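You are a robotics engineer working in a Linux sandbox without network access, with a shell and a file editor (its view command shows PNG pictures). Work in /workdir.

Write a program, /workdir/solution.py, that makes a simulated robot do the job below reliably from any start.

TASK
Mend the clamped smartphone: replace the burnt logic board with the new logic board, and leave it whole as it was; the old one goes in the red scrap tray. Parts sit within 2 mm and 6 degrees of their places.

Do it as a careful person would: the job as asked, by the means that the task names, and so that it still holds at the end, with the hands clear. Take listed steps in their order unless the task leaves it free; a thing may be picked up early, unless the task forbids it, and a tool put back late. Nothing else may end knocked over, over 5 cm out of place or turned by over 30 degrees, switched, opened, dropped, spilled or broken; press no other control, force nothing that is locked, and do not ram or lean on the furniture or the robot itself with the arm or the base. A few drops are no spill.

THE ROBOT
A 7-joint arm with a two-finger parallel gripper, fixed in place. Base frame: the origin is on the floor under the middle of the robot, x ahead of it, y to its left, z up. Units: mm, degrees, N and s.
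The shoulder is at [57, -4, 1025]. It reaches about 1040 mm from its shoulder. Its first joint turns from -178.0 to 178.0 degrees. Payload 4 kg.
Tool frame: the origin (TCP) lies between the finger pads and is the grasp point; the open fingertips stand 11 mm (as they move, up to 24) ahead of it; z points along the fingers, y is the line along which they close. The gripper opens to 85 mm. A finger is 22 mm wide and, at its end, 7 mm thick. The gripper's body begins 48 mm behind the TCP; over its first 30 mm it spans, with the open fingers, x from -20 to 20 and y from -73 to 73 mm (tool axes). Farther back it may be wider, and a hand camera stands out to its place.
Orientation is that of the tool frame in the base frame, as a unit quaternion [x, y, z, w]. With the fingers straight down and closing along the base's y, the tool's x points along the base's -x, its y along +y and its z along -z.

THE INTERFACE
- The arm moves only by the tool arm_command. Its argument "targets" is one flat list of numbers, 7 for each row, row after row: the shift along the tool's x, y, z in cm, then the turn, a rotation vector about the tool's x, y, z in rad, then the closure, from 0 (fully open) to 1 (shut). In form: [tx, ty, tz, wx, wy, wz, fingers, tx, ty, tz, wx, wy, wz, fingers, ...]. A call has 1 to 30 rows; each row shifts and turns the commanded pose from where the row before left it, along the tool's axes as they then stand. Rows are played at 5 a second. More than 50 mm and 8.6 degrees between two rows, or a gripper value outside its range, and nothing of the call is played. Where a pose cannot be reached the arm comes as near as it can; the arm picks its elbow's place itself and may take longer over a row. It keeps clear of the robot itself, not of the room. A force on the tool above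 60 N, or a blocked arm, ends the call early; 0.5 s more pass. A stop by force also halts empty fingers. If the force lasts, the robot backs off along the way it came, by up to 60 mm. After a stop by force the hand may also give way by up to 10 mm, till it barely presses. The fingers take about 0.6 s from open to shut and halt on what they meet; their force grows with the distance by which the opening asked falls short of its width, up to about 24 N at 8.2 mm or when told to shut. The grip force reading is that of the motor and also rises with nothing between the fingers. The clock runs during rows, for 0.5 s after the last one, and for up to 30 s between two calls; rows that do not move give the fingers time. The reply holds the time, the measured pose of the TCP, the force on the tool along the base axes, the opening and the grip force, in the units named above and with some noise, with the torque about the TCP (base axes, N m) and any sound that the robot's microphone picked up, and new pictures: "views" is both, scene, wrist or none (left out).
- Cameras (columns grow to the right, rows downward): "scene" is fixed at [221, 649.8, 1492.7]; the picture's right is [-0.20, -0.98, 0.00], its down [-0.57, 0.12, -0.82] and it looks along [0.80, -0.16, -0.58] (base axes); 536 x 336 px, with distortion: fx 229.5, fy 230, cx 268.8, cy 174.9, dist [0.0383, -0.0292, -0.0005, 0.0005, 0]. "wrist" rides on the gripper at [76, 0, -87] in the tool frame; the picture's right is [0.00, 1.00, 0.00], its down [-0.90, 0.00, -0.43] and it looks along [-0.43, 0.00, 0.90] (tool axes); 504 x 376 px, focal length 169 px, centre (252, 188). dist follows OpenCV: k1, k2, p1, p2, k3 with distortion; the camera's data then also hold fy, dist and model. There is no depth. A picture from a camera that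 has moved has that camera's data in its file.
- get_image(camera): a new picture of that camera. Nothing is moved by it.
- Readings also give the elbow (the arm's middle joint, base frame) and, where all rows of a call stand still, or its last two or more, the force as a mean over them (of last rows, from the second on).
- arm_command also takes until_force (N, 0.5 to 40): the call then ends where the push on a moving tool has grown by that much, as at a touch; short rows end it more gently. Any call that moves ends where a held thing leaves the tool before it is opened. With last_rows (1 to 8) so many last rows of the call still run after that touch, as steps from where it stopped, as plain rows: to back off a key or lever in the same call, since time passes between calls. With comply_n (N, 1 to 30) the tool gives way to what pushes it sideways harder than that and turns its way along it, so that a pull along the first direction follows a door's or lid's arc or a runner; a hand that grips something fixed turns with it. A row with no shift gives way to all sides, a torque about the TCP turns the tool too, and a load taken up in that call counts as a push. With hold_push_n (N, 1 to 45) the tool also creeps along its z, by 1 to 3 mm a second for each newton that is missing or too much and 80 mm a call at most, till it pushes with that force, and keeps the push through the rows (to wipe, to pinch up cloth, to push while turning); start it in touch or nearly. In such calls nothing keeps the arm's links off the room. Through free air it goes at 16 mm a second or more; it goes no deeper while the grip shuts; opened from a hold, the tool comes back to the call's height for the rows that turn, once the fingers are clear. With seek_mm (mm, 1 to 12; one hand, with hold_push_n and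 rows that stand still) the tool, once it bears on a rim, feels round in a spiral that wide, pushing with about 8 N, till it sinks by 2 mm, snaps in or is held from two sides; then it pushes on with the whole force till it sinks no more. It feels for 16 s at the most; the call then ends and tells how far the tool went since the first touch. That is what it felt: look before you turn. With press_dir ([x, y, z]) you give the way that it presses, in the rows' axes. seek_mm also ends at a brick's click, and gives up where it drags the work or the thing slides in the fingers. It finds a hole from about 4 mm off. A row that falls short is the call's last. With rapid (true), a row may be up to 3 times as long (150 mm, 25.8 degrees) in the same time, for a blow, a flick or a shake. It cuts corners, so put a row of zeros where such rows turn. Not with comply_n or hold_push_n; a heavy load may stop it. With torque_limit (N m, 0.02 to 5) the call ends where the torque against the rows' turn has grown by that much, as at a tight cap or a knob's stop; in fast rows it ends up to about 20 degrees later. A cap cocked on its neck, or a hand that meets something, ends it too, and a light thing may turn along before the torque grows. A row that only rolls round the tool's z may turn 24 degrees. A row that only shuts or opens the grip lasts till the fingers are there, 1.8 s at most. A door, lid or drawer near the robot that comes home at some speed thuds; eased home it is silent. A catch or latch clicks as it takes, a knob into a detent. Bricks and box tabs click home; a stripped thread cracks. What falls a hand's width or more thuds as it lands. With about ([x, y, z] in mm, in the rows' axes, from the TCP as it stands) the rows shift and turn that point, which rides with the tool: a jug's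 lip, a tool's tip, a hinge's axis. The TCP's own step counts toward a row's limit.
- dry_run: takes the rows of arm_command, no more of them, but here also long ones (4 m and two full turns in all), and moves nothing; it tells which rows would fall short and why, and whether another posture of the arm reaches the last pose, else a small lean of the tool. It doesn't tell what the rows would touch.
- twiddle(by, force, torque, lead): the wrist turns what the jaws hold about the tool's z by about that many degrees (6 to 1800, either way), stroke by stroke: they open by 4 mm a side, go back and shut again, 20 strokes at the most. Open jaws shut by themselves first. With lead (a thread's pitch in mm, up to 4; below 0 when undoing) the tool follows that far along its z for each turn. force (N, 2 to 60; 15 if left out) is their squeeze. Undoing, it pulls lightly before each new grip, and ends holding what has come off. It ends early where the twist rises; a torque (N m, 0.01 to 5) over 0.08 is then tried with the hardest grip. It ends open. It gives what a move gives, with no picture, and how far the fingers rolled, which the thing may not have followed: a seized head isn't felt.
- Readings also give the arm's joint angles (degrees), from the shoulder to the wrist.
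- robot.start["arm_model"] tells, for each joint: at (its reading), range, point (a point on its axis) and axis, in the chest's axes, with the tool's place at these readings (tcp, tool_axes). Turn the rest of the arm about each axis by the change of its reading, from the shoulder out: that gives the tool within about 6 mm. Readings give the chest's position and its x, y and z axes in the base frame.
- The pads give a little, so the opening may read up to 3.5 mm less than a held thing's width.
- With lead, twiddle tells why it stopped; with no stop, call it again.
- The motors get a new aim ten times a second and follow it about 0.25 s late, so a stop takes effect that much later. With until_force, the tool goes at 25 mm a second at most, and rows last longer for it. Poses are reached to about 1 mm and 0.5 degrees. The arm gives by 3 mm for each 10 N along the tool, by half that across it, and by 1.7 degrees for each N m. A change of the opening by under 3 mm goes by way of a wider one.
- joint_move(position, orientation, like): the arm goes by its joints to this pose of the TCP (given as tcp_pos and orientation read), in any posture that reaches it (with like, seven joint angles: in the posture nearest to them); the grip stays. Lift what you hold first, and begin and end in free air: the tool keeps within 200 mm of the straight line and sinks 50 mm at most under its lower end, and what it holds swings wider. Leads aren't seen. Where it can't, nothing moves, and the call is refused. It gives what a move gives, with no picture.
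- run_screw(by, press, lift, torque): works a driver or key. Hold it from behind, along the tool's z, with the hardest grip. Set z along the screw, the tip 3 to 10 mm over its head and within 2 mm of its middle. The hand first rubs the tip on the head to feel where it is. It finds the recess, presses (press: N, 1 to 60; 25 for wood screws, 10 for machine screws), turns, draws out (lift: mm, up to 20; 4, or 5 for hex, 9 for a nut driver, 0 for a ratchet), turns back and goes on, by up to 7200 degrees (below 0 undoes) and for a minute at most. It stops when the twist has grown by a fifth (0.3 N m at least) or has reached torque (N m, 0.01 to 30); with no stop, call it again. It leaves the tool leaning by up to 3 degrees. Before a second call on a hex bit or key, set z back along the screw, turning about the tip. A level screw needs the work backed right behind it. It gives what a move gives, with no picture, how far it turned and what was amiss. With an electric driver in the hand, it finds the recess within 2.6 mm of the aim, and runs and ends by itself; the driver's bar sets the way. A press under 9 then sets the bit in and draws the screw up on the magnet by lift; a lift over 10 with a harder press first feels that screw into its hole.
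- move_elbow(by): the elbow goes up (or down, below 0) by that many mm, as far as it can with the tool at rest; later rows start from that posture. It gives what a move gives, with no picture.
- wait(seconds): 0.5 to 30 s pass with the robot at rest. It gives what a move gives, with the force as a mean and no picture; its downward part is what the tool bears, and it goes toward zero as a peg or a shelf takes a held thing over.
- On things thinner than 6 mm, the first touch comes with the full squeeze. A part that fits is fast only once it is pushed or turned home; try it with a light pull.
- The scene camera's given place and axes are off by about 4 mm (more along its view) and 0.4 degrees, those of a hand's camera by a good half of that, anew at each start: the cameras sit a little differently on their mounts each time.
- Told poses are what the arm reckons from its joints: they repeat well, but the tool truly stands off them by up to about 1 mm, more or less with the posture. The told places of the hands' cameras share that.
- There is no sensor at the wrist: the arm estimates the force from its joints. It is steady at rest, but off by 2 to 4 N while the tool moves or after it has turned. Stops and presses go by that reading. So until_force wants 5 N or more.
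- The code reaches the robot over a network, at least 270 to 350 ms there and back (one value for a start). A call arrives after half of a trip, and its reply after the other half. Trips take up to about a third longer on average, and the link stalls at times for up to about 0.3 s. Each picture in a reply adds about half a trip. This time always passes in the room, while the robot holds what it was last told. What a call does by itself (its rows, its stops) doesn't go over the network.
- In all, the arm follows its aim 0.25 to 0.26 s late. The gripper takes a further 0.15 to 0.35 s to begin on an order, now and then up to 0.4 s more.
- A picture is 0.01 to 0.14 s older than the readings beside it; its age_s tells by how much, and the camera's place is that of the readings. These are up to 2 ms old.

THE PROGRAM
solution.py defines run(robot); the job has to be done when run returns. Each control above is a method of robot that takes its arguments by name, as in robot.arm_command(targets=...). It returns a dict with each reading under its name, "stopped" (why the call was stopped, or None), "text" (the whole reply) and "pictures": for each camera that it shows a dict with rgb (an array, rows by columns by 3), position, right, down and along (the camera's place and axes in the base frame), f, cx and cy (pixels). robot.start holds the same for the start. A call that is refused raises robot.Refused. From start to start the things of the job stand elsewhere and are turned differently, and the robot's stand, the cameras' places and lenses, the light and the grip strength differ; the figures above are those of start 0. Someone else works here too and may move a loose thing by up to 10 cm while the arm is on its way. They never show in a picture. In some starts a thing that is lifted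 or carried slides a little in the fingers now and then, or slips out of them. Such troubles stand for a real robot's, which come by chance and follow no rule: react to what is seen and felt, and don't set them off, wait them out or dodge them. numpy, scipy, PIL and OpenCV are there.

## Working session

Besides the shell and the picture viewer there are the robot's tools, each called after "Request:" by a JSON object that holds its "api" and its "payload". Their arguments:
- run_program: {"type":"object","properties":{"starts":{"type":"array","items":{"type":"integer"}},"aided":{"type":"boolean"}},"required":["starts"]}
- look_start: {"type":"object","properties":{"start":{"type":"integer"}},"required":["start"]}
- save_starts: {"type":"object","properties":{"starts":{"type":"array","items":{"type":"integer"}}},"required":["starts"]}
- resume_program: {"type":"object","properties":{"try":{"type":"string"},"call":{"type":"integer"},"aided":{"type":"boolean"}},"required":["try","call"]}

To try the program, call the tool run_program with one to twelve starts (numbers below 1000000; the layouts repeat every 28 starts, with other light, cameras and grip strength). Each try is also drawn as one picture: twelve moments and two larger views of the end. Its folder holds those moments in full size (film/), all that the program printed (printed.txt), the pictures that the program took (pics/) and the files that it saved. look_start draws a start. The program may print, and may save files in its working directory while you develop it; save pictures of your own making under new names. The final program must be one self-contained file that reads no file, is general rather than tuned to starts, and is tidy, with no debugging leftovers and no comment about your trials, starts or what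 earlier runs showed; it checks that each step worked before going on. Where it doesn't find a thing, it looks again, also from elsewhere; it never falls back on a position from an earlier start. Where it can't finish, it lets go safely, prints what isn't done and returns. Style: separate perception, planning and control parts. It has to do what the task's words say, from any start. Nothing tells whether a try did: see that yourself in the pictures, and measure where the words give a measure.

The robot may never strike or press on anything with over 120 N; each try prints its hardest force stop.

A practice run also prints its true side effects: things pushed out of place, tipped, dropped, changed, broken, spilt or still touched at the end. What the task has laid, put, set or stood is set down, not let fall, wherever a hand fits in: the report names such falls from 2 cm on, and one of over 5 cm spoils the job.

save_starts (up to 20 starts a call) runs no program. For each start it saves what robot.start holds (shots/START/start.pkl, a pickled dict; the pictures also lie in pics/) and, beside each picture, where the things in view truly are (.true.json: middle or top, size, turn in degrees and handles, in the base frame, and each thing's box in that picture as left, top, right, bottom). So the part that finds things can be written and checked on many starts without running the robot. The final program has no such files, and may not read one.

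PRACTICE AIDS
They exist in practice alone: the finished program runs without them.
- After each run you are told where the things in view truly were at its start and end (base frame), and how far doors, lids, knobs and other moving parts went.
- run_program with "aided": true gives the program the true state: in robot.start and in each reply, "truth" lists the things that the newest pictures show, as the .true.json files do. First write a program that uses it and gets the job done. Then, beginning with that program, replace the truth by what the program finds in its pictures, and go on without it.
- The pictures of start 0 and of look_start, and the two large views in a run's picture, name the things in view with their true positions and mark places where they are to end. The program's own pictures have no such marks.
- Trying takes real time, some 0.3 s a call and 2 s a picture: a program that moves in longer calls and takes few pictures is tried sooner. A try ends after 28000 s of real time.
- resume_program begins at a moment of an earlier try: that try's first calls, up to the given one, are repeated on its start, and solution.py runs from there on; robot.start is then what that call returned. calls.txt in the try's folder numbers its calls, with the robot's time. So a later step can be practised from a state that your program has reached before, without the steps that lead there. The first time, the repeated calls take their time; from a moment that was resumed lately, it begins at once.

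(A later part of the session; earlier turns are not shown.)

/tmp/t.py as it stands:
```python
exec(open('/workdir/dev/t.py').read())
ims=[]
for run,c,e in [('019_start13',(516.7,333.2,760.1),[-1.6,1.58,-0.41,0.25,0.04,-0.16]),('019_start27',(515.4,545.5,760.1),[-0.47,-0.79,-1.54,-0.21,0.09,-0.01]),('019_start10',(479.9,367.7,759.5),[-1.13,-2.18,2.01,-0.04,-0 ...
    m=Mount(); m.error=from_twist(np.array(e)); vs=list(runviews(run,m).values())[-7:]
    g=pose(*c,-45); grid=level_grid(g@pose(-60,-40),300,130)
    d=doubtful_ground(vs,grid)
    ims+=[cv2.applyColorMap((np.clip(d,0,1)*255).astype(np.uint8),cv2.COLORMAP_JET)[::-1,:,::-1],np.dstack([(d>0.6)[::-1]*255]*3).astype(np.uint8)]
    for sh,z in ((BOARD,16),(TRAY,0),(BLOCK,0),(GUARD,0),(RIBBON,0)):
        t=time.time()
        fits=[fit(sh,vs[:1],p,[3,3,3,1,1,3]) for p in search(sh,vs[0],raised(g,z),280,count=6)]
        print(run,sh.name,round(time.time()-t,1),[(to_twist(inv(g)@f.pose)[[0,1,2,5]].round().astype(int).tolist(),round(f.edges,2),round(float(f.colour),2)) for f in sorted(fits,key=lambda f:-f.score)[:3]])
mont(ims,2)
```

```bash
cd /workdir; cat src/f_job.py
```

```text
# =============================================================================
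# Control: the job
# =============================================================================

class Job:
    CARRY_HEIGHT = 34.0
    # Camera places in the clamp's frame, with the hand's yaw and pitch.
    SURVEY = [(0, -110, 250, 90, 25), (-140, -100, 190, 90, 25), (70, -110, 180, 90, 25), (-20, -10, 170, 90, 0),
              (-30, -60, 190, 180, 25), (-190, -20, 160, 180, 0), (-110, -40, 150, 180, -10), (-70, 0, 160, 180, 0)]
    # The same about the last known place of a thing that is looked for.
    LOOKOUTS = [(0, -90, 200, 90, 25), (-110, 0, 180, 180, 0), (10, -10, 190, 90, 0), (-90, -130, 260, 90, 25),
                (40, -170, 260, 90, 25), (-20, 0, 180, 180, 0)]
    # Shifts and turns with which a part is offered to its seat.
    NUDGES = [(0, 0, 0), (0, 0, 0), (-0.8, 0, 0), (0.8, 0, 0), (0, 0.8, 0), (0, -0.8, 0),
              (0, 0, -1.5), (0, 0, 1.5), (-1.5, 0, 0), (1.5, 0, 0)]

    def __init__(self, robot):
        self.space = Workspace(robot.start)
        self.arm = Arm(robot, self.space)
        self.parts = self.shell, self.guard, self.ribbon, self.burnt, self.new = phone_parts()
        self.clamp = self.plan = self.tray = self.block = self.held = None
        self.steps = ([(f"take the {p.name} off", p, self.park) for p in (self.shell, self.guard, self.ribbon)]
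                      + [("put the burnt logic board in the scrap tray", self.burnt, self.scrap)]
                      + [(f"fit the {p.name}", p, self.install) for p in (self.new, self.ribbon, self.guard, self.shell)])

    @property
    def bench(self):
        return self.clamp[2, 3]

    def home(self, part):
        return self.clamp @ pose(part.home[0], 0, part.home[1])

    def work(self):
        self.survey(self.find_phone())
        while self.steps:
            text, part, deliver = self.steps[0]
            self.transfer(part, deliver)
            self.steps.pop(0)
            print("done:", text)

    # ---- Getting to know the bench ------------------------------------------

    def find_phone(self):
        """Look around from high up until two pictures agree on where the clamp is."""
        arm, space = self.arm, self.space

        def candidates(view):
            return [f for f in blue_patches(view) if np.linalg.norm(f[:2, 3] - space.shoulder[:2]) < space.span + 60]

        def nearest(ways):
            hint = space.azimuth(seen[0] if seen else arm.tool)
            return min(ways, key=lambda way: abs(way - hint))

        seen, ways = candidates(arm.view()), list(range(-90, 91, 15))
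        with suppress(Setback):
            arm.move(space.pulled_in(at_height(arm.aim, max(arm.aim[2, 3], space.shoulder[2] + 100))))
        arm.unfold(space.lookout(nearest(ways)))
        while ways:
            way, found = nearest(ways), []
            ways.remove(way)
            with suppress(Setback):
                found = candidates(arm.look(space.lookout(way)))
            for frame in found:
                if any(np.linalg.norm(frame[:3, 3] - other[:3, 3]) < 40 for other in seen):
                    return frame if wrap(heading(frame) - space.azimuth(frame)) < 0 else frame @ pose(yaw=180)
            seen = found + seen
        raise GiveUp("the phone was not found")

    def look_from(self, frame, *place):
        return self.arm.look(self.space.viewpoint(frame, *place))

    def survey(self, rough):
        """Calibrate the camera, and find the clamp, the tray, the new board and bare bench."""
        first = self.look_from(rough, *self.SURVEY[0])
        shell = best_of(fit(SHELL, [first], guess, (5, 5, 15, 0.01, 0.01, 3), reaches=(7, 5, 3, 2, 1.5))
                        for z in (5, 20, 35) for guess in search(SHELL, first, raised(rough, z), 45, count=2))
        if shell is None:
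            raise GiveUp("the phone's shell was not recognised")
        lift = self.shell.home[1]
        rough = pose(*shell.pose[:3, 3] - [0, 0, lift], heading(rough))
        views = [first] + [self.look_from(rough, *place) for place in self.SURVEY[1:]]
        bench = calibrate(views, rough)
        if bench is None:
            raise GiveUp("the camera could not be calibrated")
        shell = best_of(fit(SHELL, views, levelled(shell.pose, bench + lift) @ pose(yaw=yaw), LYING, reaches=(7, 5, 3, 2, 1.5))
                        for yaw in (0, 180))
        if shell is None:
            raise GiveUp("the phone's shell was not recognised")
        felt = self.touch_shell(shell.pose)
        calibrate(views, raised(felt, -lift), felt=True)
        self.clamp = raised(fit(SHELL, views, felt, LYING).pose, -lift)
        for part in self.parts[:4]:
            part.place = self.home(part)

        self.tray = self.spot_in(views, TRAY, 0, 90)
        self.new.place = self.spot_in(views, BOARD, BLOCK.size[2], 180)
        self.block = self.spot_in(views, BLOCK, 0, 90, self.new.place, 60, needed=False)
        self.plan = BenchPlan(self.clamp, self.tray, views)

    def spot_in(self, views, shape, height, turn, around=None, radius=280, needed=True):
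        """Find a thing in the survey's pictures, or else in new ones."""
        around = levelled(self.clamp if around is None else around, self.bench + height)
        slack = LYING_AT_ANY_HEIGHT if height else LYING
        for view in views[:4]:
            fits = [fit(shape, [view], guess, slack) for guess in search(shape, view, around, radius, turn)]
            found = best_of(fit(shape, views, f.pose, slack) for f in fits if f.good)
            if found and found.sure:
                return found.pose
        return self.look_for([shape], around, radius).pose if needed else None

    def touch_shell(self, seen):
        """Feel the top of the shell.  Returns its pose, at the height that the hand reckons."""
        arm = self.arm
        top = seen[2, 3] + SHELL.size[2]
        above = pointing_down(*apply(seen, [20, 0, 0])[:2], top + fingertip(10) + 6, heading(seen) + 180)
        arm.move(raised(above, 20), opening=10, rest=2)
        for _ in range(3):
            arm.move(above, step=8)
            if arm.feel_down(16) and abs(arm.lowest - top) < 3.5:
                felt = raised(seen, arm.lowest - top)
                arm.ease()
                arm.lift(25)
                return felt
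        raise GiveUp("the phone is not at the height at which it was seen")

    def look_for(self, shapes, around, radius=130, plausible=lambda found: True):
        """Search for a thing: near its last known place, then all along the bench."""
        for centre in [around] + [self.clamp @ pose(x, -10) for x in (-90, 90, -230)]:
            found = self.look_around(shapes, centre, radius, plausible)
            if found:
                return found
        raise GiveUp(f"the {shapes[0].name} was not found")

    def look_around(self, shapes, centre, radius, plausible):
        """Search one area from one viewpoint after another.  Of a thing's shapes, the first is the one expected."""
        self.rise(70)
        self.arm.asked_opening = FULL_OPENING
        frame = pose(*centre[:2, 3], self.bench, self.space.azimuth(centre) - 90)
        views, leads, best = [], {shape: [] for shape in shapes}, None
        for place in self.LOOKOUTS:
            try:
                views.append(self.look_from(frame, *place))
            except Setback:
                continue
            finally:
                self.loosen_up()
            checked = [self.settled(f.shape, views[-3:], f.pose) for fits in leads.values() for f in fits]
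            best = best_of([f for f in checked if f.sure and plausible(f)] + ([best] if best else []))
            if best and best.edges + best.colour > 1.6 and (best.shape is shapes[0] or len(views) > 3):
                break
            for shape in shapes:
                fits = [f for z in (0, 12, 24) for f in sightings(shape, views[-1], levelled(centre, self.bench + z), radius)]
                leads[shape] = distinct(f for f in leads[shape] + fits if f.edges > 0.4 and plausible(f))[:5]
        return best

    def settled(self, shape, views, guess):
        """Fit a thing in several pictures; level, and on a known surface, where that does as well."""
        free = fit(shape, views, guess, ANYHOW, reaches=(8, 6, 4, 3, 2, 1.5))
        levels = self.bench + np.array([0, TRAY_FLOOR, BLOCK.face, BLOCK.size[2]]
                                       + [part.home[1] for part in self.parts if shape is part.sides[0]])
        near = [z for z in levels if abs(z - max(free.pose[2, 3], self.bench)) < 2.5 and tilt(free.pose) < 10]
        flat = best_of(fit(shape, views, levelled(free.pose, z), LYING) for z in near)
        return flat if flat and flat.score > free.score - 0.05 else free

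    def find_again(self, part):
        """Search for a lost part.  Returns whether it lies where it was thought to."""
        part.lost = True
        taken = [(self.clamp, CLAMP_SIZE)] + [(p.place, p.shape.size) for p in self.parts if p is not part]
        twins = [p.place for p in self.parts if p is not part and p.sides[-1] is part.sides[-1]]

        def plausible(found):
            """One board is not taken for the other; an underside, with its few marks, counts only in the open."""
            if any(apart(found.pose, twin) < 15 for twin in twins):
                return False
            return found.shape is part.sides[0] or not any(
                np.all(abs((inv(frame) @ found.pose)[:2, 3]) < np.divide(size[:2], 2)) for frame, size in taken)

        found = self.look_for(part.sides, part.place, plausible=plausible)
        unmoved = found.shape is part.shape and np.all(abs(to_twist(inv(part.place) @ found.pose)) < [2.5, 2.5, 1.5, 5, 5, 5])
        part.place, part.face_down, part.lost = found.pose, found.shape is not part.sides[0], False
        return unmoved

    def in_seat(self, part):
        offset = to_twist(inv(self.home(part)) @ part.place)
        return not part.face_down and np.all(abs(offset) < [2.5, 2.5, 1.5, 3, 3, 4])

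    def on_bench(self, part):
        return abs(part.place[2, 3] - self.bench) < 1.5 and tilt(part.place) < 1

    def in_tray(self, part):
        return np.all(abs((inv(self.tray) @ part.place)[:3, 3]) < [30, 40, 12])

    def footprints(self, except_for):
        """The pose and size of all that is known to stand on the bench."""
        things = [(self.clamp, CLAMP_SIZE), (self.tray, TRAY.size), (self.block, BLOCK.size)]
        things += [(part.place, part.shape.size) for part in self.parts if part is not except_for]
        return [(frame, size) for frame, size in things if frame is not None]

    def solids(self, except_for):
        """The blocks that the hand must keep out of, the bench among them."""
        blocks = [(raised(self.clamp, -100), (2000, 2000, 100))]
        for frame, solids in ((self.clamp, CLAMP_SOLIDS), (self.tray, TRAY_SOLIDS), (self.block, BLOCK_SOLIDS)):
            blocks += [(frame @ pose(*solid[:2]), solid[2:]) for solid in solids if frame is not None]
        return blocks + [(p.place, (*p.shape.size[:2], p.shape.face)) for p in self.parts if p is not except_for]

    # ---- Picking up ---------------------------------------------------------

    def transfer(self, part, deliver):
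        """Pick a part up and deliver it, beginning anew after each setback."""
        tried = []
        for attempt in range(16):
            try:
                if attempt:
                    self.recover(part)
                    if self.has_arrived(part, deliver):
                        return
                grip = self.sight(part, tried, deliver == self.install)
                self.pick(part, grip)
                tried.clear()
                if deliver != self.install or (grip in part.fitting and not part.face_down and tilt(part.place) < 1):
                    return deliver(part)
                if grip == part.turning:
                    self.turn_over(part)
                else:
                    self.park(part)
            except Setback as setback:
                print(f"{part.name}: {setback}")
        raise GiveUp(f"the {part.name} could not be handled")

    def has_arrived(self, part, deliver):
        """Whether a part is, in spite of a setback, where it was to go."""
        if deliver == self.install:
            return self.in_seat(part) and self.arm.sounds[-1:] == ["snap"]
        return self.in_tray(part) if deliver == self.scrap else self.on_bench(part)

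    def recover(self, part):
        """Get the hand empty and clear, and find the part if it has got away."""
        if self.held and not self.holds(part):
            part.place, part.lost = levelled(self.arm.tool @ part.in_hand, self.bench), True
            self.held = None
        self.loosen_up()
        self.rise(self.CARRY_HEIGHT if self.held else 55)
        if self.held:
            self.park(part)
        elif part.lost:
            self.find_again(part)

    def loosen_up(self):
        """Bring a cramped arm back to its usual posture, high over the bench."""
        if not self.arm.cramped:
            return
        for _ in range(4):
            with suppress(Setback):
                self.rise(160)
        x, y, _ = self.arm.tool[:3, 3]
        self.arm.unfold(self.space.pulled_in(pointing_down(x, y, self.bench + 220, heading(self.clamp) + 180), 40))

    def rise(self, height):
        """Lift the hand until the fingertips are at least this high over the bench."""
        missing = self.bench + height - self.arm.lowest
        if missing > 2:
            self.arm.move(self.space.pulled_in(raised(self.arm.aim, missing), 5), step=15)

    def holds(self, part):
        return abs(self.arm.opening - part.held_by.width) < 2.5

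    def choose_grip(self, part, tried, to_fit):
        """The first grip that is in reach, leaves the hand clear, and is unlike those that have just failed."""
        seated, solids = self.in_seat(part), self.solids(part)
        grips = [grip.snug for grip in part.fitting] if seated else list(part.grips())
        in_line = -10 < wrap(heading(part.place) - heading(self.clamp)) < 45
        if to_fit and part.face_down and self.on_bench(part) and in_line:
            grips.insert(0, part.turning)
        grips = [grip for grip in grips if self.space.allows(raised(grip.tool(part.place), 25), 6 if seated else 12)]
        if not grips:
            raise GiveUp(f"the {part.name} is out of reach")

        def cost(grip):
            alike = sum(0.2 * (other == grip) + 0.3 * ((other.yaw - grip.yaw) % 180 == 0) for other in tried[1:])
            return alike + (0 if seated else max(0.7, grip.overlap(part.place, solids)))

        return min(grips, key=cost)

    def sight(self, part, tried, to_fit):
        """Hover over a part and see where it lies just now.  Returns the grip to use, and notes it as tried."""
        arm, confirmed = self.arm, False
        for _ in range(4):
            grip = self.choose_grip(part, tried, to_fit)
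            tried.append(grip)
            target = grip.tool(part.place)
            hover = self.space.pulled_in(raised(target, 20, part.place[:3, 2]), 5)
            if apart(hover, arm.aim) > 15 or abs(wrap(heading(hover) - heading(arm.aim))) > 10:
                self.rise(45)
                high = raised(hover, max(0, self.bench + 45 - lowest_point(hover, grip.width)))
                arm.swing(self.space.pulled_in(high, 5), opening=grip.opening)
            seen = fit(part.shape, [arm.look(hover, step=15, opening=grip.opening)], part.place, LYING)
            if seen.good and apart(seen.pose, part.place) < 3.5:
                part.place = seen.pose
                return grip
            if confirmed:
                return grip
            tried.pop()
            confirmed = self.find_again(part)
        raise Setback("it does not stay where it was seen")

    def reach_for(self, part, grip):
        """Bring the open fingers down beside the part; by touch, where they are to reach the ground."""
        arm = self.arm
        target, up = grip.tool(part.place), part.place[:3, 2]
        clearance = max(2.0, part.shape.size[2] - grip.z - grip.advance + 1.5)
        arm.home_in(raised(target, clearance, up), step=8)
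        if self.on_bench(part) or (self.in_seat(part) and grip.z < 0):
            touched = arm.feel_down(arm.lowest - part.place[2, 3] + 7)
            if not touched or arm.lowest - part.place[2, 3] > 1.8:
                raise Setback("the fingers did not come down on the ground beside it")
            if self.on_bench(part):
                part.place = at_height(part.place, arm.lowest)
            arm.ease(grip.advance + max(grip.z, 0.0))
        elif arm.feel_down(clearance, up=up):
            if arm.above(target, up) > part.shape.face - grip.z - 1.0:
                raise Setback("the fingers landed on something")
            arm.ease(grip.advance, up)
        elif abs(arm.above(target, up)) > 0.5:
            arm.home_in(target, tolerance=0.6)

    def pick(self, part, grip):
        arm = self.arm
        self.reach_for(part, grip)
        part.held_by = grip
        try:
            arm.set_opening(grip.squeeze, picture=True)
            if not self.holds(part):
                raise Setback(f"the fingers closed to {arm.opening:.1f} mm")
        except Setback:
            arm.set_opening(max(grip.opening, arm.opening + 3))
            raise
        view = arm.view()
        gripped = fit(part.shape, [view], part.place, GRIPPED, reaches=(3, 2, 1.5, 1.2))
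        if gripped.good:
            part.place = gripped.pose
        if self.in_seat(part) and part.seat is None:
            part.seat = part.place = pose(*part.place[:3, 3], heading(self.clamp))
        part.in_hand, part.looks = inv(arm.tool) @ part.place, as_seen(part.shape, view, part.place)
        self.held = part
        arm.sounds.clear()
        if not arm.lift(9, step=1.5, until_force=14):
            self.let_go(part, part.place[2, 3])
            raise Setback("it does not come free")
        self.rise(self.CARRY_HEIGHT)
        self.carry(part, arm.tool @ part.in_hand)

    # ---- Carrying and putting down ------------------------------------------

    def tool_for(self, part, frame):
        """The tool pose that holds the part at this pose, or as nearly level as the hand may lean."""
        tool = frame @ inv(part.in_hand)
        pitch = np.degrees(np.arcsin(np.clip(tool[2, 0], -1, 1)))
        excess = pitch - np.clip(pitch, -28, max(45, part.held_by.pitch))
        pivot = tool @ pose(0, 0, fingertip(part.held_by.width))
        return pivot @ pose(pitch=-excess) @ inv(pivot) @ tool

    def carry(self, part, frame):
        """Carry the held part, level and low, to a place over this pose; then look at how it is held."""
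        target = self.tool_for(part, levelled(frame, max(self.bench + self.CARRY_HEIGHT, frame[2, 3])))
        self.arm.swing(self.space.pulled_in(target, 4), step=14, turn=5, rest=1, picture=True)
        self.check_hold(part)

    def check_hold(self, part):
        """Update the part's pose in the hand from the newest picture."""
        arm = self.arm
        if not self.holds(part):
            raise Setback("it is no longer between the fingers")
        part.in_hand = inv(arm.tool) @ follow(part.looks, arm.view(), arm.tool @ part.in_hand, part.held_by.x)

    def underside(self, part):
        """Height of the lowest point of the held part and the fingertips."""
        length, width = part.shape.size[:2]
        corners = [[x * length / 2, y * width / 2, 0] for x in (-1, 1) for y in (-1, 1)]
        return min(apply(self.arm.tool @ part.in_hand, corners)[:, 2].min(), self.arm.lowest)

    def lower_onto(self, part, level):
        """Lower the held part until it bears.  Returns whether it does so at the given level."""
        arm = self.arm
        bears = arm.feel_down(max(1.0, self.underside(part) - level - 5), step=2.5) or arm.feel_down(arm.lowest - level + 7)
        return bears and self.underside(part) - level < 3.0

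    def let_go(self, part, level):
        """Open the fingers, rise, and see where the part has stayed."""
        arm = self.arm
        part.place = levelled(arm.tool @ part.in_hand, level)
        self.held = None
        arm.ease()
        arm.set_opening(part.held_by.opening)
        arm.lift(8, step=3)
        seen = fit(part.shape, [arm.look(self.space.pulled_in(raised(arm.aim, 14), 4), step=8)], part.place, LYING)
        if seen.good:
            part.place = seen.pose
        else:
            self.find_again(part)

    def park(self, part):
        for _ in range(4):
            spot = self.plan.free_spot(part, self.footprints(part), self.solids(part), self.space)
            self.carry(part, spot)
            if self.lower_onto(part, self.bench):
                return self.let_go(part, self.bench)
            self.plan.rule_out(spot, part.shape.size)
            self.rise(self.CARRY_HEIGHT)
        raise GiveUp(f"the {part.name} could not be set down")

    def turn_over(self, part):
        """Stand the held part on its free end, past the upright, and lay it down the other way up.

        The last part of the turn takes place between the pads, in a light grip, as the free end bears on the bench.
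        """
        arm = self.arm
        poses = laying_down(part, levelled(part.place, self.bench))
        arm.move(self.space.pulled_in(raised(arm.aim, part.shape.size[0]), 4), step=14)
        arm.swing(self.space.pulled_in(raised(poses[0], self.CARRY_HEIGHT + 10), 4), step=14, turn=5)
        arm.move(raised(poses[0], 5), step=8)
        arm.set_opening(part.held_by.width - 4)
        part.lost, self.held = True, None
        for tool in poses:
            arm.move(tool, step=4, turn=3)
        arm.set_opening(part.held_by.opening)
        arm.lift(10, step=3)

    def spot_in_tray(self, part):
        """A pose for the part on the tray's floor, as far toward the clamp and the robot as the fingers allow."""
        toward = np.sign(inv(self.tray)[:2, :3] @ self.clamp[:3, :3] @ [-1, -0.7, 0])
        for yaw in (0, 15, 30, 45, 60, 75, 90, -30, -60, -90, -120):
            spot = pose(*self.tray[:2, 3], self.bench + TRAY_FLOOR, heading(self.clamp) + yaw)
            turn = abs(inv(self.tray) @ spot)[:2, :2]
            across = pose(yaw=part.held_by.yaw)[:2, :2]
            extent = np.maximum(turn @ part.shape.size[:2], turn @ abs(across) @ [30, part.held_by.opening + 16])
            shift = toward * np.maximum((np.array(TRAY.size[:2]) - extent) / 2 - 16, 0)
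            spot = self.tray @ pose(*shift) @ inv(self.tray) @ spot
            if self.space.allows(raised(self.tool_for(part, spot), 30)):
                return spot
        raise GiveUp("the scrap tray is out of reach")

    def scrap(self, part):
        spot = self.spot_in_tray(part)
        self.carry(part, spot)
        seen = fit(TRAY, [self.arm.view()], self.tray, LYING)
        there = seen.edges > 0.45 and seen.colour > 0.7 and apart(seen.pose, self.tray) < 5
        if not (there and self.lower_onto(part, spot[2, 3])):
            self.recover(part)
            self.tray = levelled(self.look_for([TRAY], self.tray).pose, self.bench)
            raise Setback("the tray was not where it had been seen")
        self.let_go(part, spot[2, 3])
        if not self.in_tray(part):
            raise Setback("it did not stay in the tray")

    # ---- Fitting ------------------------------------------------------------

    def install(self, part):
        """Put the held part into its seat, trying small shifts where it does not go in."""
        arm = self.arm
        seat = self.burnt.seat if part is self.new else part.seat
        seat = self.home(part) if seat is None else seat
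        height = CLAMP_SIZE[2] + 1.5 - part.home[1] if part is self.shell else 7.0
        self.carry(part, seat)
        for x, y, yaw in self.NUDGES:
            above = raised(seat @ pose(x, y, 0, yaw), height)
            slide = part.held_by.tool(np.eye(4)) @ part.in_hand
            if abs(slide[0, 3]) > 3.5 or abs(slide[2, 3]) > 2.0 or tilt(slide) > 6:
                raise Setback("it sits askew in the fingers")
            arm.look(self.tool_for(part, above), step=5)
            self.check_hold(part)
            arm.home_in(self.tool_for(part, above))
            if self.push_home(part, seat, height):
                self.let_go(part, seat[2, 3])
                if not self.in_seat(part) or arm.sounds[-1:] == ["pop"]:
                    raise Setback("it did not stay in its seat")
                return
        raise Setback("it does not go into its seat")

    def push_home(self, part, seat, height):
        """Lower the part from over its seat and press it in.  Returns whether it went home."""
        arm = self.arm
        arm.sounds.clear()
        arm.feel_down(height + 6)
        if part.snaps and "snap" not in arm.sounds:
            arm.lift(-3, step=1, rest=1)
        if part.snaps and "snap" in arm.sounds:
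            return True
        arm.ease(rest=1, picture=True)
        self.check_hold(part)
        offset = inv(seat) @ arm.tool @ part.in_hand
        return not part.snaps and offset[2, 3] < 2.0 and tilt(offset) < 4

    # ---- Ending -------------------------------------------------------------

    def withdraw(self):
        """Set down what is still held, and take the hand clear."""
        arm = self.arm
        if self.held and self.holds(self.held):
            try:
                self.rise(self.CARRY_HEIGHT)
                self.park(self.held)
            except (Setback, GiveUp):
                arm.feel_down(arm.lowest - self.bench + 5, step=2)
                arm.ease()
                arm.set_opening(self.held.held_by.opening)
        arm.move(self.space.pulled_in(raised(arm.aim, 110)), step=20)
        arm.set_opening(FULL_OPENING)


def run(robot):
    job = Job(robot)
    try:
        job.work()
    except (GiveUp, Setback, robot.Refused) as reason:
        print("stopped:", reason)
        print("not done:", "; ".join(text for text, _, _ in job.steps))
    try:
        job.withdraw()
    except (Setback, robot.Refused) as reason:
        print("the hand could not be withdrawn:", reason)
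```

```bash
cd /workdir; ls runs | tail -30; cat dev/show.sh; cat dev/log.py; python3 dev/sum.py 037
```

```text
035_start41
035_start42
035_start43
035_start44
035_start45
035_start46
036_start47
036_start48
036_start49
036_start50
036_start51
036_start52
036_start53
036_start54
036_start55
036_start56
036_start57
036_start58
037_start50
037_start51
037_start57
037_start58
037_start59
037_start60
037_start61
037_start62
037_start63
037_start64
037_start65
037_start66
#!/bin/bash
# usage: show.sh run from to
awk -v a="$2" -v b="$3" '/^#/{n=substr($1,2)+0} n>=a&&n<=b' /workdir/runs/$1/log.txt | sed 's/stopped in row \([0-9]*\): the force on the tool changed by as much a\?/TOUCH\1/; s/PIC off\[[^]]*\]//; s/<_ch2//; s/<_sv2//; s/  */ /g; s/\[ /[/g; s/-0\.\([] ]\)/0\1/g; s/\.\([] ]\)/\1/g' | cut -c1-${W:-170}


# ---- development logging
import pickle as _pk, sys as _sys, time as _time
np.set_printoptions(suppress=True,precision=1,linewidth=200)
_L=open('log.txt','w'); _S={'n':0,'job':None}; _R=[]
def _log(*a): print(*a,file=_L,flush=True)
def _rel(T):
    j=_S['job']
    return to_twist(T if j is None or j.clamp is None else inv(j.clamp)@T)
def _where():
    f=_sys._getframe(2); out=[]
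    while f and len(out)<3:
        if f.f_code.co_name not in ('move','lift','look','swing','<genexpr>','<listcomp>','w','best_of'): out.append(f.f_code.co_name)
        f=f.f_back
    return '<'.join(out[:2])
_take=Arm.take
def _take2(self,reply):
    _take(self,reply); j=_S['job']; C=np.eye(4) if j is None or j.clamp is None else j.clamp
    T=inv(C)@self.tool; tipc=apply(T,[0,0,fingertip(self.opening)])
    heard=[l for l in reply['text'].splitlines() if l.startswith('heard')]
    s=f"#{_S['n']} t{reply['t']} {_where()} tip{tipc[:2]} low{self.lowest-C[2,3]:.1f} y{heading(T):.0f} p{np.degrees(np.arcsin(T[2,0])):.1f} w{self.opening} F{np.round(reply['ft_force']).astype(int)} {(reply['stopped'] or '')[:60]} {heard or ''}"
    if abs(np.degrees(np.arcsin(T[2,0])))>28 or abs(wrap(heading(T)-180))>60 or 'look_from' in s: s+=f" J{np.round(reply['joint angles']).astype(int)} r{self.workspace.roll(self.tool):.0f} b{self.workspace.bend(self.tool):.0f}"
    if 'short' in reply['text']: s+=' SHORT '+[l for l in reply['text'].splitlines() if 'short' in l][0][:200]
    if 'pictures' in reply and 'wrist' in reply['pictures']:
        p=reply['pictures']['wrist']; s+=f" PIC off{np.array(p['position'])-apply(self.tool,CAMERA_IN_TOOL)}"
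        _R.append((_S['n'],{k:v for k,v in p.items() if k!='rgb'},self.tool.copy(),self.opening,self.mount.error.copy(),C.copy(),reply.get('truth')))
        _pk.dump(_R,open('views.pkl','wb'))
        for t in reply.get('truth') or []:
            if j and j.held and t['name']==j.held.name and 'centre' in t: s+=f" TRUE{apply(inv(self.tool@j.held.in_hand),t['centre'])-[0,0,j.held.shape.size[2]/2+0]} {wrap(t['yaw']-heading(self.tool@j.held.in_hand)):.0f} tilt{t.get('tilt')}/{tilt(self.tool@j.held.in_hand):.0f}"
    _log(s); _S['n']+=1
Arm.take=_take2
_fit=fit
def fit(shape,views,guess,slack,*a,**k):
    f=_fit(shape,views,guess,slack,*a,**k)
    if 'start' not in k and 'sightings' not in _where() and (f.edges>0.6 or slack is not ANYHOW): _log(f"      fit {shape.name[-6:]} {_where()} n{len(views)} {_rel(f.pose)} d{to_twist(inv(guess)@f.pose)} e{f.edges:.2f} c{f.colour:.2f} s{f.seen:.2f}")
    return f
_init=Job.__init__
def _init2(self,robot): _init(self,robot); _S['job']=self
Job.__init__=_init2
_ch=Job.check_hold
def _ch2(self,part):
    _ch(self,part); _log('      in hand vs nominal',to_twist(part.held_by.tool(np.eye(4))@part.in_hand))
Job.check_hold=_ch2
_sv=Job.survey
def _sv2(self,r):
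    _sv(self,r); _log('      mount',to_twist(self.arm.mount.error).round(2).tolist(),'clamp',to_twist(self.clamp))
Job.survey=_sv2
_print=print
def print(*a,**k):
    _print(*a,**k)
    if 'file' not in k: _print('***',*a,file=_L,flush=True)
_cg=Job.choose_grip
def _cg2(self,part,failed,to_fit):
    g=_cg(self,part,failed,to_fit); _log("      grip",part.name,"DOWN"*part.face_down,_rel(part.place),(g.x,g.z,g.pitch,g.yaw),'overlap %.1f'%g.overlap(part.place,self.solids(part))); return g
Job.choose_grip=_cg2
_tr=Job.transfer
def _tr2(self,part,deliver):
    _pk.dump(dict(job={k:getattr(self,k) for k in ('clamp','tray','block')},plan=self.plan.__dict__,space=self.space.__dict__,left=len(self.steps),
        parts=[{k:getattr(p,k) for k in ('face_down','place','lost','seat')} for p in self.parts],mount=self.arm.mount.error,aim=self.arm.aim,asked=self.arm.asked_opening,n=_S['n']),open(f"state_{_S['n']-1}.pkl",'wb'))
    return _tr(self,part,deliver)
Job.transfer=_tr2
def _resume(robot,file):
    s=_pk.load(open('/workdir/runs/'+file,'rb')); Workspace.__init__=lambda self,start:self.__dict__.update({'upper_arm':421.,'forearm':314.3},**s['space'])
    job=Job(robot); job.__dict__.update(s['job']); job.plan=BenchPlan.__new__(BenchPlan); job.plan.__dict__.update(s['plan'])
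    for p,d in zip(job.parts,s['parts']): p.__dict__.update(d)
    job.steps=job.steps[-s['left']:]; job.arm.mount.error=s['mount']; job.arm.aim=s['aim']; job.arm.asked_opening=s['asked']; _S['n']=s['n']
    return job
def _truth(job,name):
    for t in job.arm.reply.get('truth') or []:
        if t['name']==name and 'centre' in t: return f"{apply(inv(job.clamp),t['centre'])} yaw{wrap(t['yaw']-heading(job.clamp)):.0f} tilt{t['tilt']}"
_fa=Job.find_again
def _fa2(self,part):
    r=_fa(self,part); _log('      found',part.name,'DOWN'*part.face_down,_rel(part.place),'truth',_truth(self,part.name)); return r
Job.find_again=_fa2
037_start50 t526.5 shell @-181,-51 | guard @-26,-88 | conne @95,-71 | tray @164,-18 | board @-283,5 #135!new logic board: SLIP #151!new logic board: it is no longer between the fingers #153!new logic board: SLIP #168!new logic board: the fingers closed to 55.7 mm | conne | guard | shell 
037_start51 t382.1 shell @-181,-65 | guard @-246,11 | conne @32,-72 | tray @163,-18 | board | conne | guard | shell 
037_start57 t383.9 shell @-180,-47 | guard @-56,-88 | conne @65,-72 | tray @162,-19 | board | conne | guard | shell 
037_start58 t644.5 shell @-179,-48 | guard #51:H[0.6,1.3,0.1,0.4,-0.0,0.1] @-279,-27 | conne #74:H[0.0,-0.0,-1.6,-0.1,-0.1,-0.0] #75:H[-0.0,0.4,-1.6,-0.1,-0.2,-0.2] @32,-72 | tray #96:H[1.6,1.2,-1.2,0.1,0.2,-0.1] @162,-19 | boardx13 #197!new logic board: it does not go into its seat @-129,20 | conne | guard | shell 
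037_start59 t402.3 shell @-180,-36 | guard @-220,43 | conne @32,-72 | tray @162,-19 | board | conne | guard | shell 
037_start60 t368.5 shell @-61,-87 | guard @-129,84 | conne @107,-69 | tray #91:H[-0.5,0.2,-0.2,0.2,-2.8,0.2] @163,-22 | board | conne | guard | shell 
037_start61 t369.9 shell @-181,-49 | guard @-278,0 | conne @32,-72 | tray @163,-18 | board | conne | guard | shell 
037_start62 t380.9 shell @-181,-47 | guard @-268,31 | conne @32,-70 | tray @164,-19 | board | conne | guard | shell 
037_start63 t551.4 shell @-51,-87 | guard @-288,-36 | conne @114,-64 | tray @162,-19 | board #113!new logic board: it is no longer between the fingers #115!new logic board: SLIP @-123,0 | conne @98,-82 @99,-66 | guard | shell 
037_start64 t383.8 shell @-181,-49 | guard @-276,-54 | conne @31,-72 | tray @162,-16 | board | conne | guard | shell 
037_start65 t391.0 shell @-180,-36 | guard @-279,-6 | conne @32,-72 | tray @164,-20 | board | conne | guard | shell 
037_start66 t471.8 shell @-180,-39 | guard @-277,37 | conne @31,-71 | tray @162,-19 | board | conne | guard #163!board guard: SLIP #180:H[1.9,0.2,-0.1,0.2,-0.1,0.1] @-280,39 | shell 
```

```bash
cd /workdir; W=190 dev/show.sh 037_start50 122 175 | grep -v settled; echo ------; W=190 dev/show.sh 037_start63 100 120 | grep -v settled
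```

```text
#122 t254.7 sight<transfer tip[-285.1 -3.7] low46.2 y180 p23.9 w57.1 F[1 0 -2] 
#123 t256.3 sight<transfer tip[-284.6 -3 ] low20.4 y180 p23.8 w57.1 F[2 0 -1] 
 fit board sight<transfer n1 [-283.9 -3.5 0 0 0 -0.3] d[-0.8 -0.4 0 0 0 0.1] e0.88 c0.81 s1.00
#124 t257.9 home_in<reach_for tip[-285.1 -3.6] low5.6 y180 p23.8 w57.1 F[1 -1 0] 
#125 t259.1 home_in<reach_for tip[-286 -3.6] low6.9 y180 p23.9 w57.1 F[1 -2 -2] 
#126 t260.2 home_in<reach_for tip[-286.2 -3.9] low6.4 y180 p23.9 w57.1 F[1 -2 -2] 
#127 t261.2 home_in<reach_for tip[-286.2 -3.8] low6.6 y180 p23.9 w57.1 F[1 -2 -2] 
#128 t264.4 feel_down<reach_for tip[-286.1 -4 ] low-0.1 y180 p23.8 w57.1 F[0 0 2] TOUCH11 
#129 t266.1 feel_down<reach_for tip[-286.4 -3.7] low-0.1 y180 p23.9 w57.1 F[0 -1 5] 
#130 t267.6 ease<reach_for tip[-286.3 -3.9] low0.4 y180 p23.8 w57.1 F[0 1 0] 
#131 t269.6 set_opening<pick tip[-287.1 -3.3] low-0.1 y180 p23.9 w50.9 F[0 2 0] 
 fit board pick<transfer n1 [-284.5 -3.1 0 0 0 -0.2] d[-0.6 0.4 0 0 0 0.1] e0.87 c0.76 s0.83
#132 t271.9 pick<transfer tip[-286.5 -3.4] low9.4 y180 p23.9 w50.9 F[0 0 -1] 
#133 t273.1 rise<pick tip[-287.4 -4.1] low32.8 y180 p23.8 w42.5 F[-1 0 0] 
#134 t274.2 carry<pick tip[-287.3 -4 ] low32.1 y180 p23.9 w42.0 F[0 0 0] stopped in row 2: the held thing left the tool; the commande TRUE[0.9 -0.9 -31.8] -3 tilt0/0
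#135 t275.7 carry<pick tip[-287.2 -4 ] low32.2 y180 p23.9 w42.0 F[-1 0 0] 
*** new logic board: it slipped out of the fingers
#136 t277.1 rise<recover tip[-287 -3.6] low54.7 y180 p23.9 w42.0 F[0 0 0] 
#137 t278.4 rise<look_around tip[-287.2 -3.5] low70.8 y180 p23.9 w42.0 F[0 1 -1] 
#138 t281.6 look_from<look_around tip[-223.4 -103.2] low74.0 y121 p25.2 w84.7 F[1 0 2] J[74 42 -4 91 7 23 -5] r0 b22 
#139 t292.0 look_from<look_around tip[-280.8 -69.3] low81.0 y-149 p-0.0 w84.7 F[2 -1 0] J[74 71 -26 22 25 89 82] r88 b88 
 found new logic board [-282.4 -4.1 0 0 0 -3.5] truth [-283.2 -4.7 4.1] yaw-3 tilt0
 grip new logic board [-282.4 -4.1 0 0 0 -3.5] (4, -0.4, 24, 0.0) overlap 0.4
#140 t295.0 sight<transfer tip[-285 -4] low47.2 y177 p23.9 w56.9 F[-1 -1 -1] 
#141 t296.5 sight<transfer tip[-284.7 -3.5] low20.3 y177 p23.8 w56.9 F[0 0 0] 
 fit board sight<transfer n1 [-282.8 -4.4 0 0 0 -3.3] d[-0.4 -0.3 0 0 0 0.2] e0.88 c0.80 s1.00
#142 t298.0 home_in<reach_for tip[-284.9 -4.2] low5.7 y177 p23.8 w56.9 F[1 -1 1] 
#143 t299.0 home_in<reach_for tip[-285.2 -4.1] low6.5 y177 p23.8 w56.9 F[1 -1 1] 
#144 t302.6 feel_down<reach_for tip[-285.4 -3.7] low-0.1 y177 p24.3 w56.9 F[-1 0 1] TOUCH13 
#145 t304.2 feel_down<reach_for tip[-285.8 -3.5] low-0.2 y177 p24.5 w56.9 F[0 0 3] 
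#146 t305.7 ease<reach_for tip[-285.5 -4.4] low0.2 y177 p24.3 w56.9 F[-1 0 -1] 
#147 t307.8 set_opening<pick tip[-286 -3.9] low-0.1 y177 p24.4 w50.9 F[-1 1 -1] 
 fit board pick<transfer n1 [-282.8 -4 -0.2 0 0 -3.2] d[-0.1 0.4 0 0 0 0.1] e0.87 c0.77 s0.83
#148 t310.1 pick<transfer tip[-286 -4.2] low9.4 y177 p24.4 w50.9 F[0 0 -1] 
#149 t311.5 rise<pick tip[-286.8 -4.2] low33.8 y177 p24.4 w50.9 F[0 0 -1] 
#150 t312.8 carry<pick tip[-286.7 -4.2] low33.7 y177 p24.4 w50.9 F[0 0 0] TRUE[-0.5 0.3 1 ] 0 tilt3/0
 fit board follow<check_hold n1 [-283.5 -4.4 33.6 0 0 -3.3] d[0 -0.1 0 0 0 0 ] e0.93 c0.77 s1.00
 in hand vs nominal [0.2 0.1 -0.5 0 -0.4 0 ]
#151 t318.8 carry<install tip[36.6 -0.3] low34.5 y180 p24.1 w42.0 F[1 0 1] TRUE[-1.9 0.3 -15 ] -1 tilt0/0
*** new logic board: it is no longer between the fingers
#152 t320.0 rise<recover tip[36.4 -0.7] low34.5 y180 p24.1 w42.0 F[1 0 2] stopped in row 1: the held thing left the tool; the commande 
#153 t321.4 rise<recover tip[36.6 -0.5] low34.9 y179 p24.1 w42.0 F[0 0 1] 
*** new logic board: it slipped out of the fingers
#154 t322.7 rise<recover tip[36.9 -0.1] low55.7 y180 p24.0 w42.0 F[1 1 1] 
#155 t323.8 rise<look_around tip[36 -1.1] low68.8 y180 p24.0 w42.0 F[0 0 0] 
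#156 t327.4 look_from<look_around tip[52.1 -109 ] low78.3 y96 p20.3 w85.2 F[0 1 1] J[52 33 1 105 -1 22 1] r-0 b22 
#157 t338.3 look_from<look_around tip[6.5 -3.4] low82.0 y-174 p0.0 w85.2 F[0 -1 0] J[46 60 -23 46 20 76 78] r87 b75 
 found new logic board [39.7 -0.1 19.5 0 0 -0.8] truth [38.5 0 23.1] yaw-1 tilt0
 grip new logic board [39.7 -0.1 19.5 0 0 -0.8] (-5, -0.4, -15, 0.0) overlap 0.4
#158 t340.2 sight<transfer tip[42 0.2] low46.0 y179 p-14.8 w55.2 F[0 0 1] 
#159 t341.5 sight<transfer tip[41.7 -0.1] low40.2 y179 p-14.8 w55.2 F[1 0 0] 
 fit board sight<transfer n1 [40 0.1 19.5 0 0 -0.2] d[0.2 0.2 0 0 0 0.6] e0.88 c0.95 s1.00
#160 t343.0 home_in<reach_for tip[42.1 0.8] low26.4 y180 p-14.9 w55.2 F[1 0 1] 
#161 t344.0 home_in<reach_for tip[42 0.8] low26.5 y180 p-14.9 w55.2 F[1 0 1] 
#162 t345.1 home_in<reach_for tip[43 -0.3] low25.5 y180 p-14.9 w55.2 F[1 0 0] 
#163 t346.2 home_in<reach_for tip[41.9 0.1] low26.1 y-180 p-15.2 w55.2 F[0 -1 0] 
#164 t349.2 feel_down<reach_for tip[42.3 0 ] low19.5 y-180 p-15.2 w55.2 F[0 0 2] TOUCH11 
#165 t350.9 feel_down<reach_for tip[42.3 0.2] low19.4 y-180 p-15.2 w55.7 F[-1 -1 5] 
#166 t352.2 ease<reach_for tip[42.3 0 ] low19.5 y-180 p-15.2 w55.2 F[0 0 2] 
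#167 t354.3 set_opening<pick tip[42.3 0.1] low19.3 y-180 p-15.2 w55.7 F[-1 1 1] 
#168 t356.6 set_opening<pick tip[42.1 0.1] low20.2 y180 p-15.2 w59.3 F[-2 1 0] 
*** new logic board: the fingers closed to 55.7 mm
#169 t358.1 rise<recover tip[40.9 -0.6] low55.9 y-180 p-15.2 w59.3 F[-1 0 0] 
 grip new logic board [40 0.1 19.5 0 0 -0.2] (-5, -0.4, -15, 0.0) overlap 0.4
#170 t359.8 sight<transfer tip[41.5 -0.2] low39.2 y180 p-15.2 w54.5 F[0 2 1] 
 fit board sight<transfer n1 [40 0.1 19.5 0 0 -0.2] d[0 0 0 0 0 0] e0.90 c0.94 s1.00
#171 t361.3 home_in<reach_for tip[41.8 -0.1] low25.0 y180 p-15.2 w54.5 F[0 1 2] 
#172 t362.4 home_in<reach_for tip[42.9 -0.2] low26.8 y180 p-15.2 w54.5 F[0 0 1] 
#173 t363.5 home_in<reach_for tip[41.7 -0.1] low25.4 y180 p-14.7 w54.5 F[0 1 1] 
#174 t364.6 home_in<reach_for tip[42.3 0.7] low25.9 y180 p-15.0 w54.5 F[0 0 1] 
#175 t368.1 feel_down<reach_for tip[42.5 0.3] low19.7 y180 p-15.1 w54.5 F[0 1 2] TOUCH12 
------
#100 t217.9 let_go<scrap tip[161.9 -19.8] low26.2 y-180 p-14.9 w54.8 F[0 1 -3] 
 fit board let_go<scrap n1 [159.8 -19.3 4 0 0 -0.1] d[-0.4 -0.2 0 0 0 -0.1] e0.86 c0.91 s1.00
*** done: put the burnt logic board in the scrap tray
 grip new logic board [-201.7 -22.3 16.1 0 0 -6.3] (-5, -0.4, -15, 0.0) overlap -7.8
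#101 t219.5 rise<sight tip[161.5 -19.4] low45.2 y-180 p-14.9 w54.8 F[-1 0 -2] 
#102 t222.9 sight<transfer tip[-199.7 -22.8] low44.3 y174 p-15.3 w56.7 F[-1 0 -1] 
#103 t224.2 sight<transfer tip[-199.5 -22.3] low36.0 y174 p-15.3 w56.7 F[-1 0 -1] 
 fit board sight<transfer n1 [-201.7 -22.8 16.1 0 0 -6.1] d[0.1 -0.5 0 0 0 0.2] e0.89 c0.93 s1.00
#104 t225.8 home_in<reach_for tip[-199.8 -23.4] low20.8 y174 p-15.3 w56.7 F[1 0 0] 
#105 t226.9 home_in<reach_for tip[-199.6 -22.5] low22.4 y174 p-15.3 w56.7 F[0 -1 -1] 
#106 t227.9 home_in<reach_for tip[-199.7 -22.5] low22.7 y174 p-14.7 w56.7 F[-2 0 -1] 
#107 t229.0 home_in<reach_for tip[-199.7 -22.5] low22.7 y174 p-14.7 w56.7 F[-2 0 -1] 
#108 t231.1 feel_down<reach_for tip[-199.3 -23.6] low17.0 y174 p-15.1 w56.7 F[1 -1 0] 
#109 t233.4 set_opening<pick tip[-198.9 -23.7] low15.9 y174 p-15.2 w50.8 F[1 -1 0] 
 fit board pick<transfer n1 [-202.2 -23.3 16.1 0 0 -5.9] d[-0.4 -0.6 0 0 0 0.2] e0.84 c0.91 s0.82
#110 t235.7 pick<transfer tip[-198.8 -23.6] low24.7 y174 p-15.1 w50.8 F[-1 -1 -2] 
#111 t236.8 rise<pick tip[-198.3 -23.4] low33.2 y174 p-15.1 w50.8 F[-1 0 -1] 
#112 t238.0 carry<pick tip[-197.4 -23.6] low33.4 y174 p-15.1 w50.8 F[-1 0 0] TRUE[0.6 0.5 0.3] -0 tilt1/0
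 fit board follow<check_hold n1 [-200.7 -23.4 33.6 0.2 0.1 -5.8] d[0 -0.2 0 0 0 0.1] e0.88 c0.91 s0.98
 in hand vs nominal [-0.6 0 -0.2 0.3 0.2 0.3]
#113 t242.9 carry<install tip[43.9 -0.1] low31.6 y180 p-15.2 w41.6 F[-1 0 -1] TRUE[-29.6 -2.9 -9.2] -1 tilt0/0
*** new logic board: it is no longer between the fingers
#114 t244.1 rise<recover tip[44.2 -0.8] low30.5 y180 p-15.2 w41.6 F[-1 1 -1] stopped in row 1: the held thing left the tool; the commande 
#115 t245.5 rise<recover tip[44.4 -0.5] low31.4 y180 p-15.2 w41.6 F[0 0 -1] 
*** new logic board: it slipped out of the fingers
#116 t246.8 rise<recover tip[43.7 -0.1] low56.1 y180 p-15.2 w41.6 F[0 2 -2] 
#117 t247.9 rise<look_around tip[43.8 -0.5] low68.4 y180 p-15.2 w41.6 F[1 0 -1] 
#118 t251.9 look_from<look_around tip[35.8 -109.8] low78.8 y87 p20.0 w85.3 F[1 0 2] J[42 33 0 105 -1 22 1] r-0 b22 
#119 t261.4 look_from<look_around tip[5.5 1.5] low82.2 y178 p-0.1 w85.3 F[0 0 0] J[38 60 -24 48 21 76 77] r87 b74 
 found new logic board [9.3 -2.9 24.3 1.1 0.9 -0.9] truth [10.7 -3 26.4] yaw-1 tilt0
 grip new logic board [9.3 -2.9 24.3 1.1 0.9 -0.9] (-5, -0.4, -15, 0.0) overlap -4.0
#120 t263.6 sight<transfer tip[11.4 -2.4] low47.0 y179 p-14.1 w57.1 F[0 0 0] 
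 fit board sight<transfer n1 [9 -3.2 24.3 1.1 0.9 -0.8] d[-0.4 -0.2 0 0 0 0.1] e0.85 c0.95 s1.00
```

```bash
cd /workdir; cat dev/t.py; cat dev/data.py; ls dev; cat dev/build.sh; cat dev/ed.py; ls runs/037_start63 | head -30
```

```text
"""offline helpers"""
import sys,pickle,json,glob,time,os
_src=''.join(open(f).read() for f in sorted(glob.glob('/workdir/src/*.py')))
exec(compile(_src,'src','exec'))
np.set_printoptions(suppress=True,precision=2,linewidth=170)
CAMT=np.eye(4); CAMT[:3,:3]=np.column_stack([[0,1,0],[-0.9026,0,-0.4305],[-0.4305,0,0.9026]]); CAMT[:3,3]=[76,0,-87]
def mkview(pic,opening,mount,tool=None):
    v=View(pic,np.eye(4),0,mount) if tool is None else None
    return View(pic,v.told@inv(CAMT) if tool is None else tool,opening,mount)
def lv(f,opening,mount):
    r=pickle.load(open(f if f.endswith('pkl') else f'/workdir/runs/{f}.pkl','rb')); v=mkview(r['pictures']['wrist'],opening,mount); v.truth=r.get('truth'); v.name=f; return v
def draw(view,items,scale=3,crop=None,mask=True):
    im=cv2.resize(view.rgb,None,fx=scale,fy=scale,interpolation=cv2.INTER_CUBIC)
    if mask:
        for c in cv2.findContours(cv2.resize(view.clear,None,fx=scale,fy=scale,interpolation=cv2.INTER_NEAREST),cv2.RETR_LIST,cv2.CHAIN_APPROX_SIMPLE)[0]: cv2.polylines(im,[c],True,(0,255,255),1)
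    allp=[]
    for shape,fr in items:
        m=edge_matches(shape,fr,view,1.5); P,off,st,vis=shape.points,m.offset,m.strength,m.visible
        px=view.project(apply(fr,P)); allp.append(px)
        for p,o,s,w in zip(px,off,st,vis):
            if w: cv2.circle(im,tuple(np.round(((p+0.5)*scale-0.5)*4).astype(int)),5,(0,255,0) if abs(o)<0.9 and s>0.5 else (255,0,255),-1,cv2.LINE_AA,2)
    if crop and allp:
        c=np.concatenate(allp); c=(c.min(0)+c.max(0))/2*scale; h=crop//2
        im=cv2.copyMakeBorder(im,h,h,h,h,cv2.BORDER_CONSTANT); x,y=np.clip(c.astype(int),0,[im.shape[1]-2*h,im.shape[0]-2*h]); im=im[y:y+2*h,x:x+2*h]
    return im
def mont(ims,cols,out='/tmp/m1.png'):
    h=max(i.shape[0] for i in ims); w=max(i.shape[1] for i in ims)
    rows=-(-len(ims)//cols); M=np.zeros((h*rows,w*cols,3),np.uint8)
    for k,i in enumerate(ims): M[(k//cols)*h:(k//cols)*h+i.shape[0],(k%cols)*w:(k%cols)*w+i.shape[1]]=i
    cv2.imwrite(out,M[:,:,::-1])
def fs(f): return f'{to_twist(f.pose)} e{f.edges:.2f} c{f.colour:.2f} s{f.seen:.2f}'
M0=Mount(); M0.error=from_twist(np.array([0.595,0.55,-3.65,-0.026,0.074,-0.09]))
def runviews(run,mount,openings=None):
    out={}
    for f in sorted(glob.glob(f'/workdir/runs/{run}/pics/*_wrist.png')):
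        pic=json.load(open(f[:-3]+'json')); pic['rgb']=cv2.imread(f)[:,:,::-1].copy(); n=int(os.path.basename(f).split('_')[0])
        v=mkview(pic,(openings or {}).get(n,85),mount); v.name=n; v.pic=pic; out[n]=v
    return out
def logviews(run):
    """views of a logged run, by call number"""
    R=pickle.load(open(f'/workdir/runs/{run}/views.pkl','rb')); files=sorted(glob.glob(f'/workdir/runs/{run}/pics/*_wrist.png'),key=lambda f:int(os.path.basename(f).split('_')[0])); out={}
    m=Mount(); m.error=R[-1][4]
    for (n,p,tool,op,me,C,tr),f in zip(R,files):
        p=dict(p); p['rgb']=cv2.imread(f)[:,:,::-1].copy(); v=View(p,tool,op,m); v.truth=tr; v.name=n; v.opening=op; out[n]=v
    return out,R[-1][5]
"""dataset of (view, thing, pose) from aided runs"""
exec(open('/workdir/dev/t.py').read())
NAMES={'back shell':'SHELL','board guard':'GUARD','ribbon connector':'RIBBON','burnt logic board':'BURNT_BOARD','new logic board':'BOARD','red scrap tray':'TRAY'}
def shape_of(n): return globals().get(NAMES[n],BOARD)
def runs(*pats): return [os.path.basename(d) for p in pats for d in sorted(glob.glob(f'/workdir/runs/{p}*')) if os.path.exists(d+'/views.pkl')]
def lines(run): return {int(l.split()[0][1:]):l for l in open(f'/workdir/runs/{run}/log.txt') if l.startswith('#')}
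def truepose(t,C):
    s=shape_of(t['name']); c=t['centre']
    return pose(c[0],c[1],c[2]-s.size[2]/2-760+C[2,3],t['yaw'])
def samples(run,kinds=('sight<','let_go<','look_from<look_for','set_opening<pick')):
    V,C=logviews(run); L=lines(run)
    for n,v in V.items():
        kind=[k for k in kinds if k in L[n]]
        if not kind: continue
        T={t['name']:t for t in v.truth or [] if t['name'] in NAMES and 'centre' in t and t['name']!='red scrap tray'}
        for name,t in T.items():
            if t.get('tilt',0)>1: continue
            p=truepose(t,C); rel=apply(inv(C),p[:3,3])
            covered=any(o is not t and np.hypot(*(np.array(o['centre'][:2])-t['centre'][:2]))<60 and o['centre'][2]>t['centre'][2]+0.5 for o in T.values())
            if covered: continue
            if kind[0]!='look_from<look_for' and np.linalg.norm(p[:2,3]-apply(v.tool,[0,0,22])[:2])>50: continue
            if np.linalg.norm(p[:3,3]-v.camera[:3,3])>260: continue
            yield run,n,kind[0],name,v,p,rel
build.sh
cal.py
data.py
e1.py
e2.py
e3.py
e4.py
e5.py
e6.py
e7.py
e8.py
e9.py
ed.py
edges.py
evalfit.py
flip.py
lib.py
log.py
meas.py
plans.py
show.sh
slides.py
sum.py
survey.py
t.py
v.py
x.py
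x1.py
#!/bin/bash
cd /workdir; cat src/*.py "$@" > solution.py
def sub(f,a,b):
    f='/workdir/src/'+f; s=open(f).read(); assert s.count(a)==1,(f,a,s.count(a)); open(f,'w').write(s.replace(a,b))
def between(f,a,b,new):
    f='/workdir/src/'+f; s=open(f).read(); assert s.count(a)==1,(f,a,s.count(a)); i=s.index(a); j=s.index(b,i+1) if b else len(s); open(f,'w').write(s[:i]+new+s[j:])
A,B,C,D,E,F='a_geometry.py b_shapes.py c_perception.py d_planning.py e_arm.py f_job.py'.split()
calls.txt
film
film.png
log.txt
pics
printed.txt
solution.py
state_100.pkl
state_163.pkl
state_18.pkl
state_227.pkl
state_249.pkl
state_37.pkl
state_56.pkl
state_78.pkl
views.pkl
```

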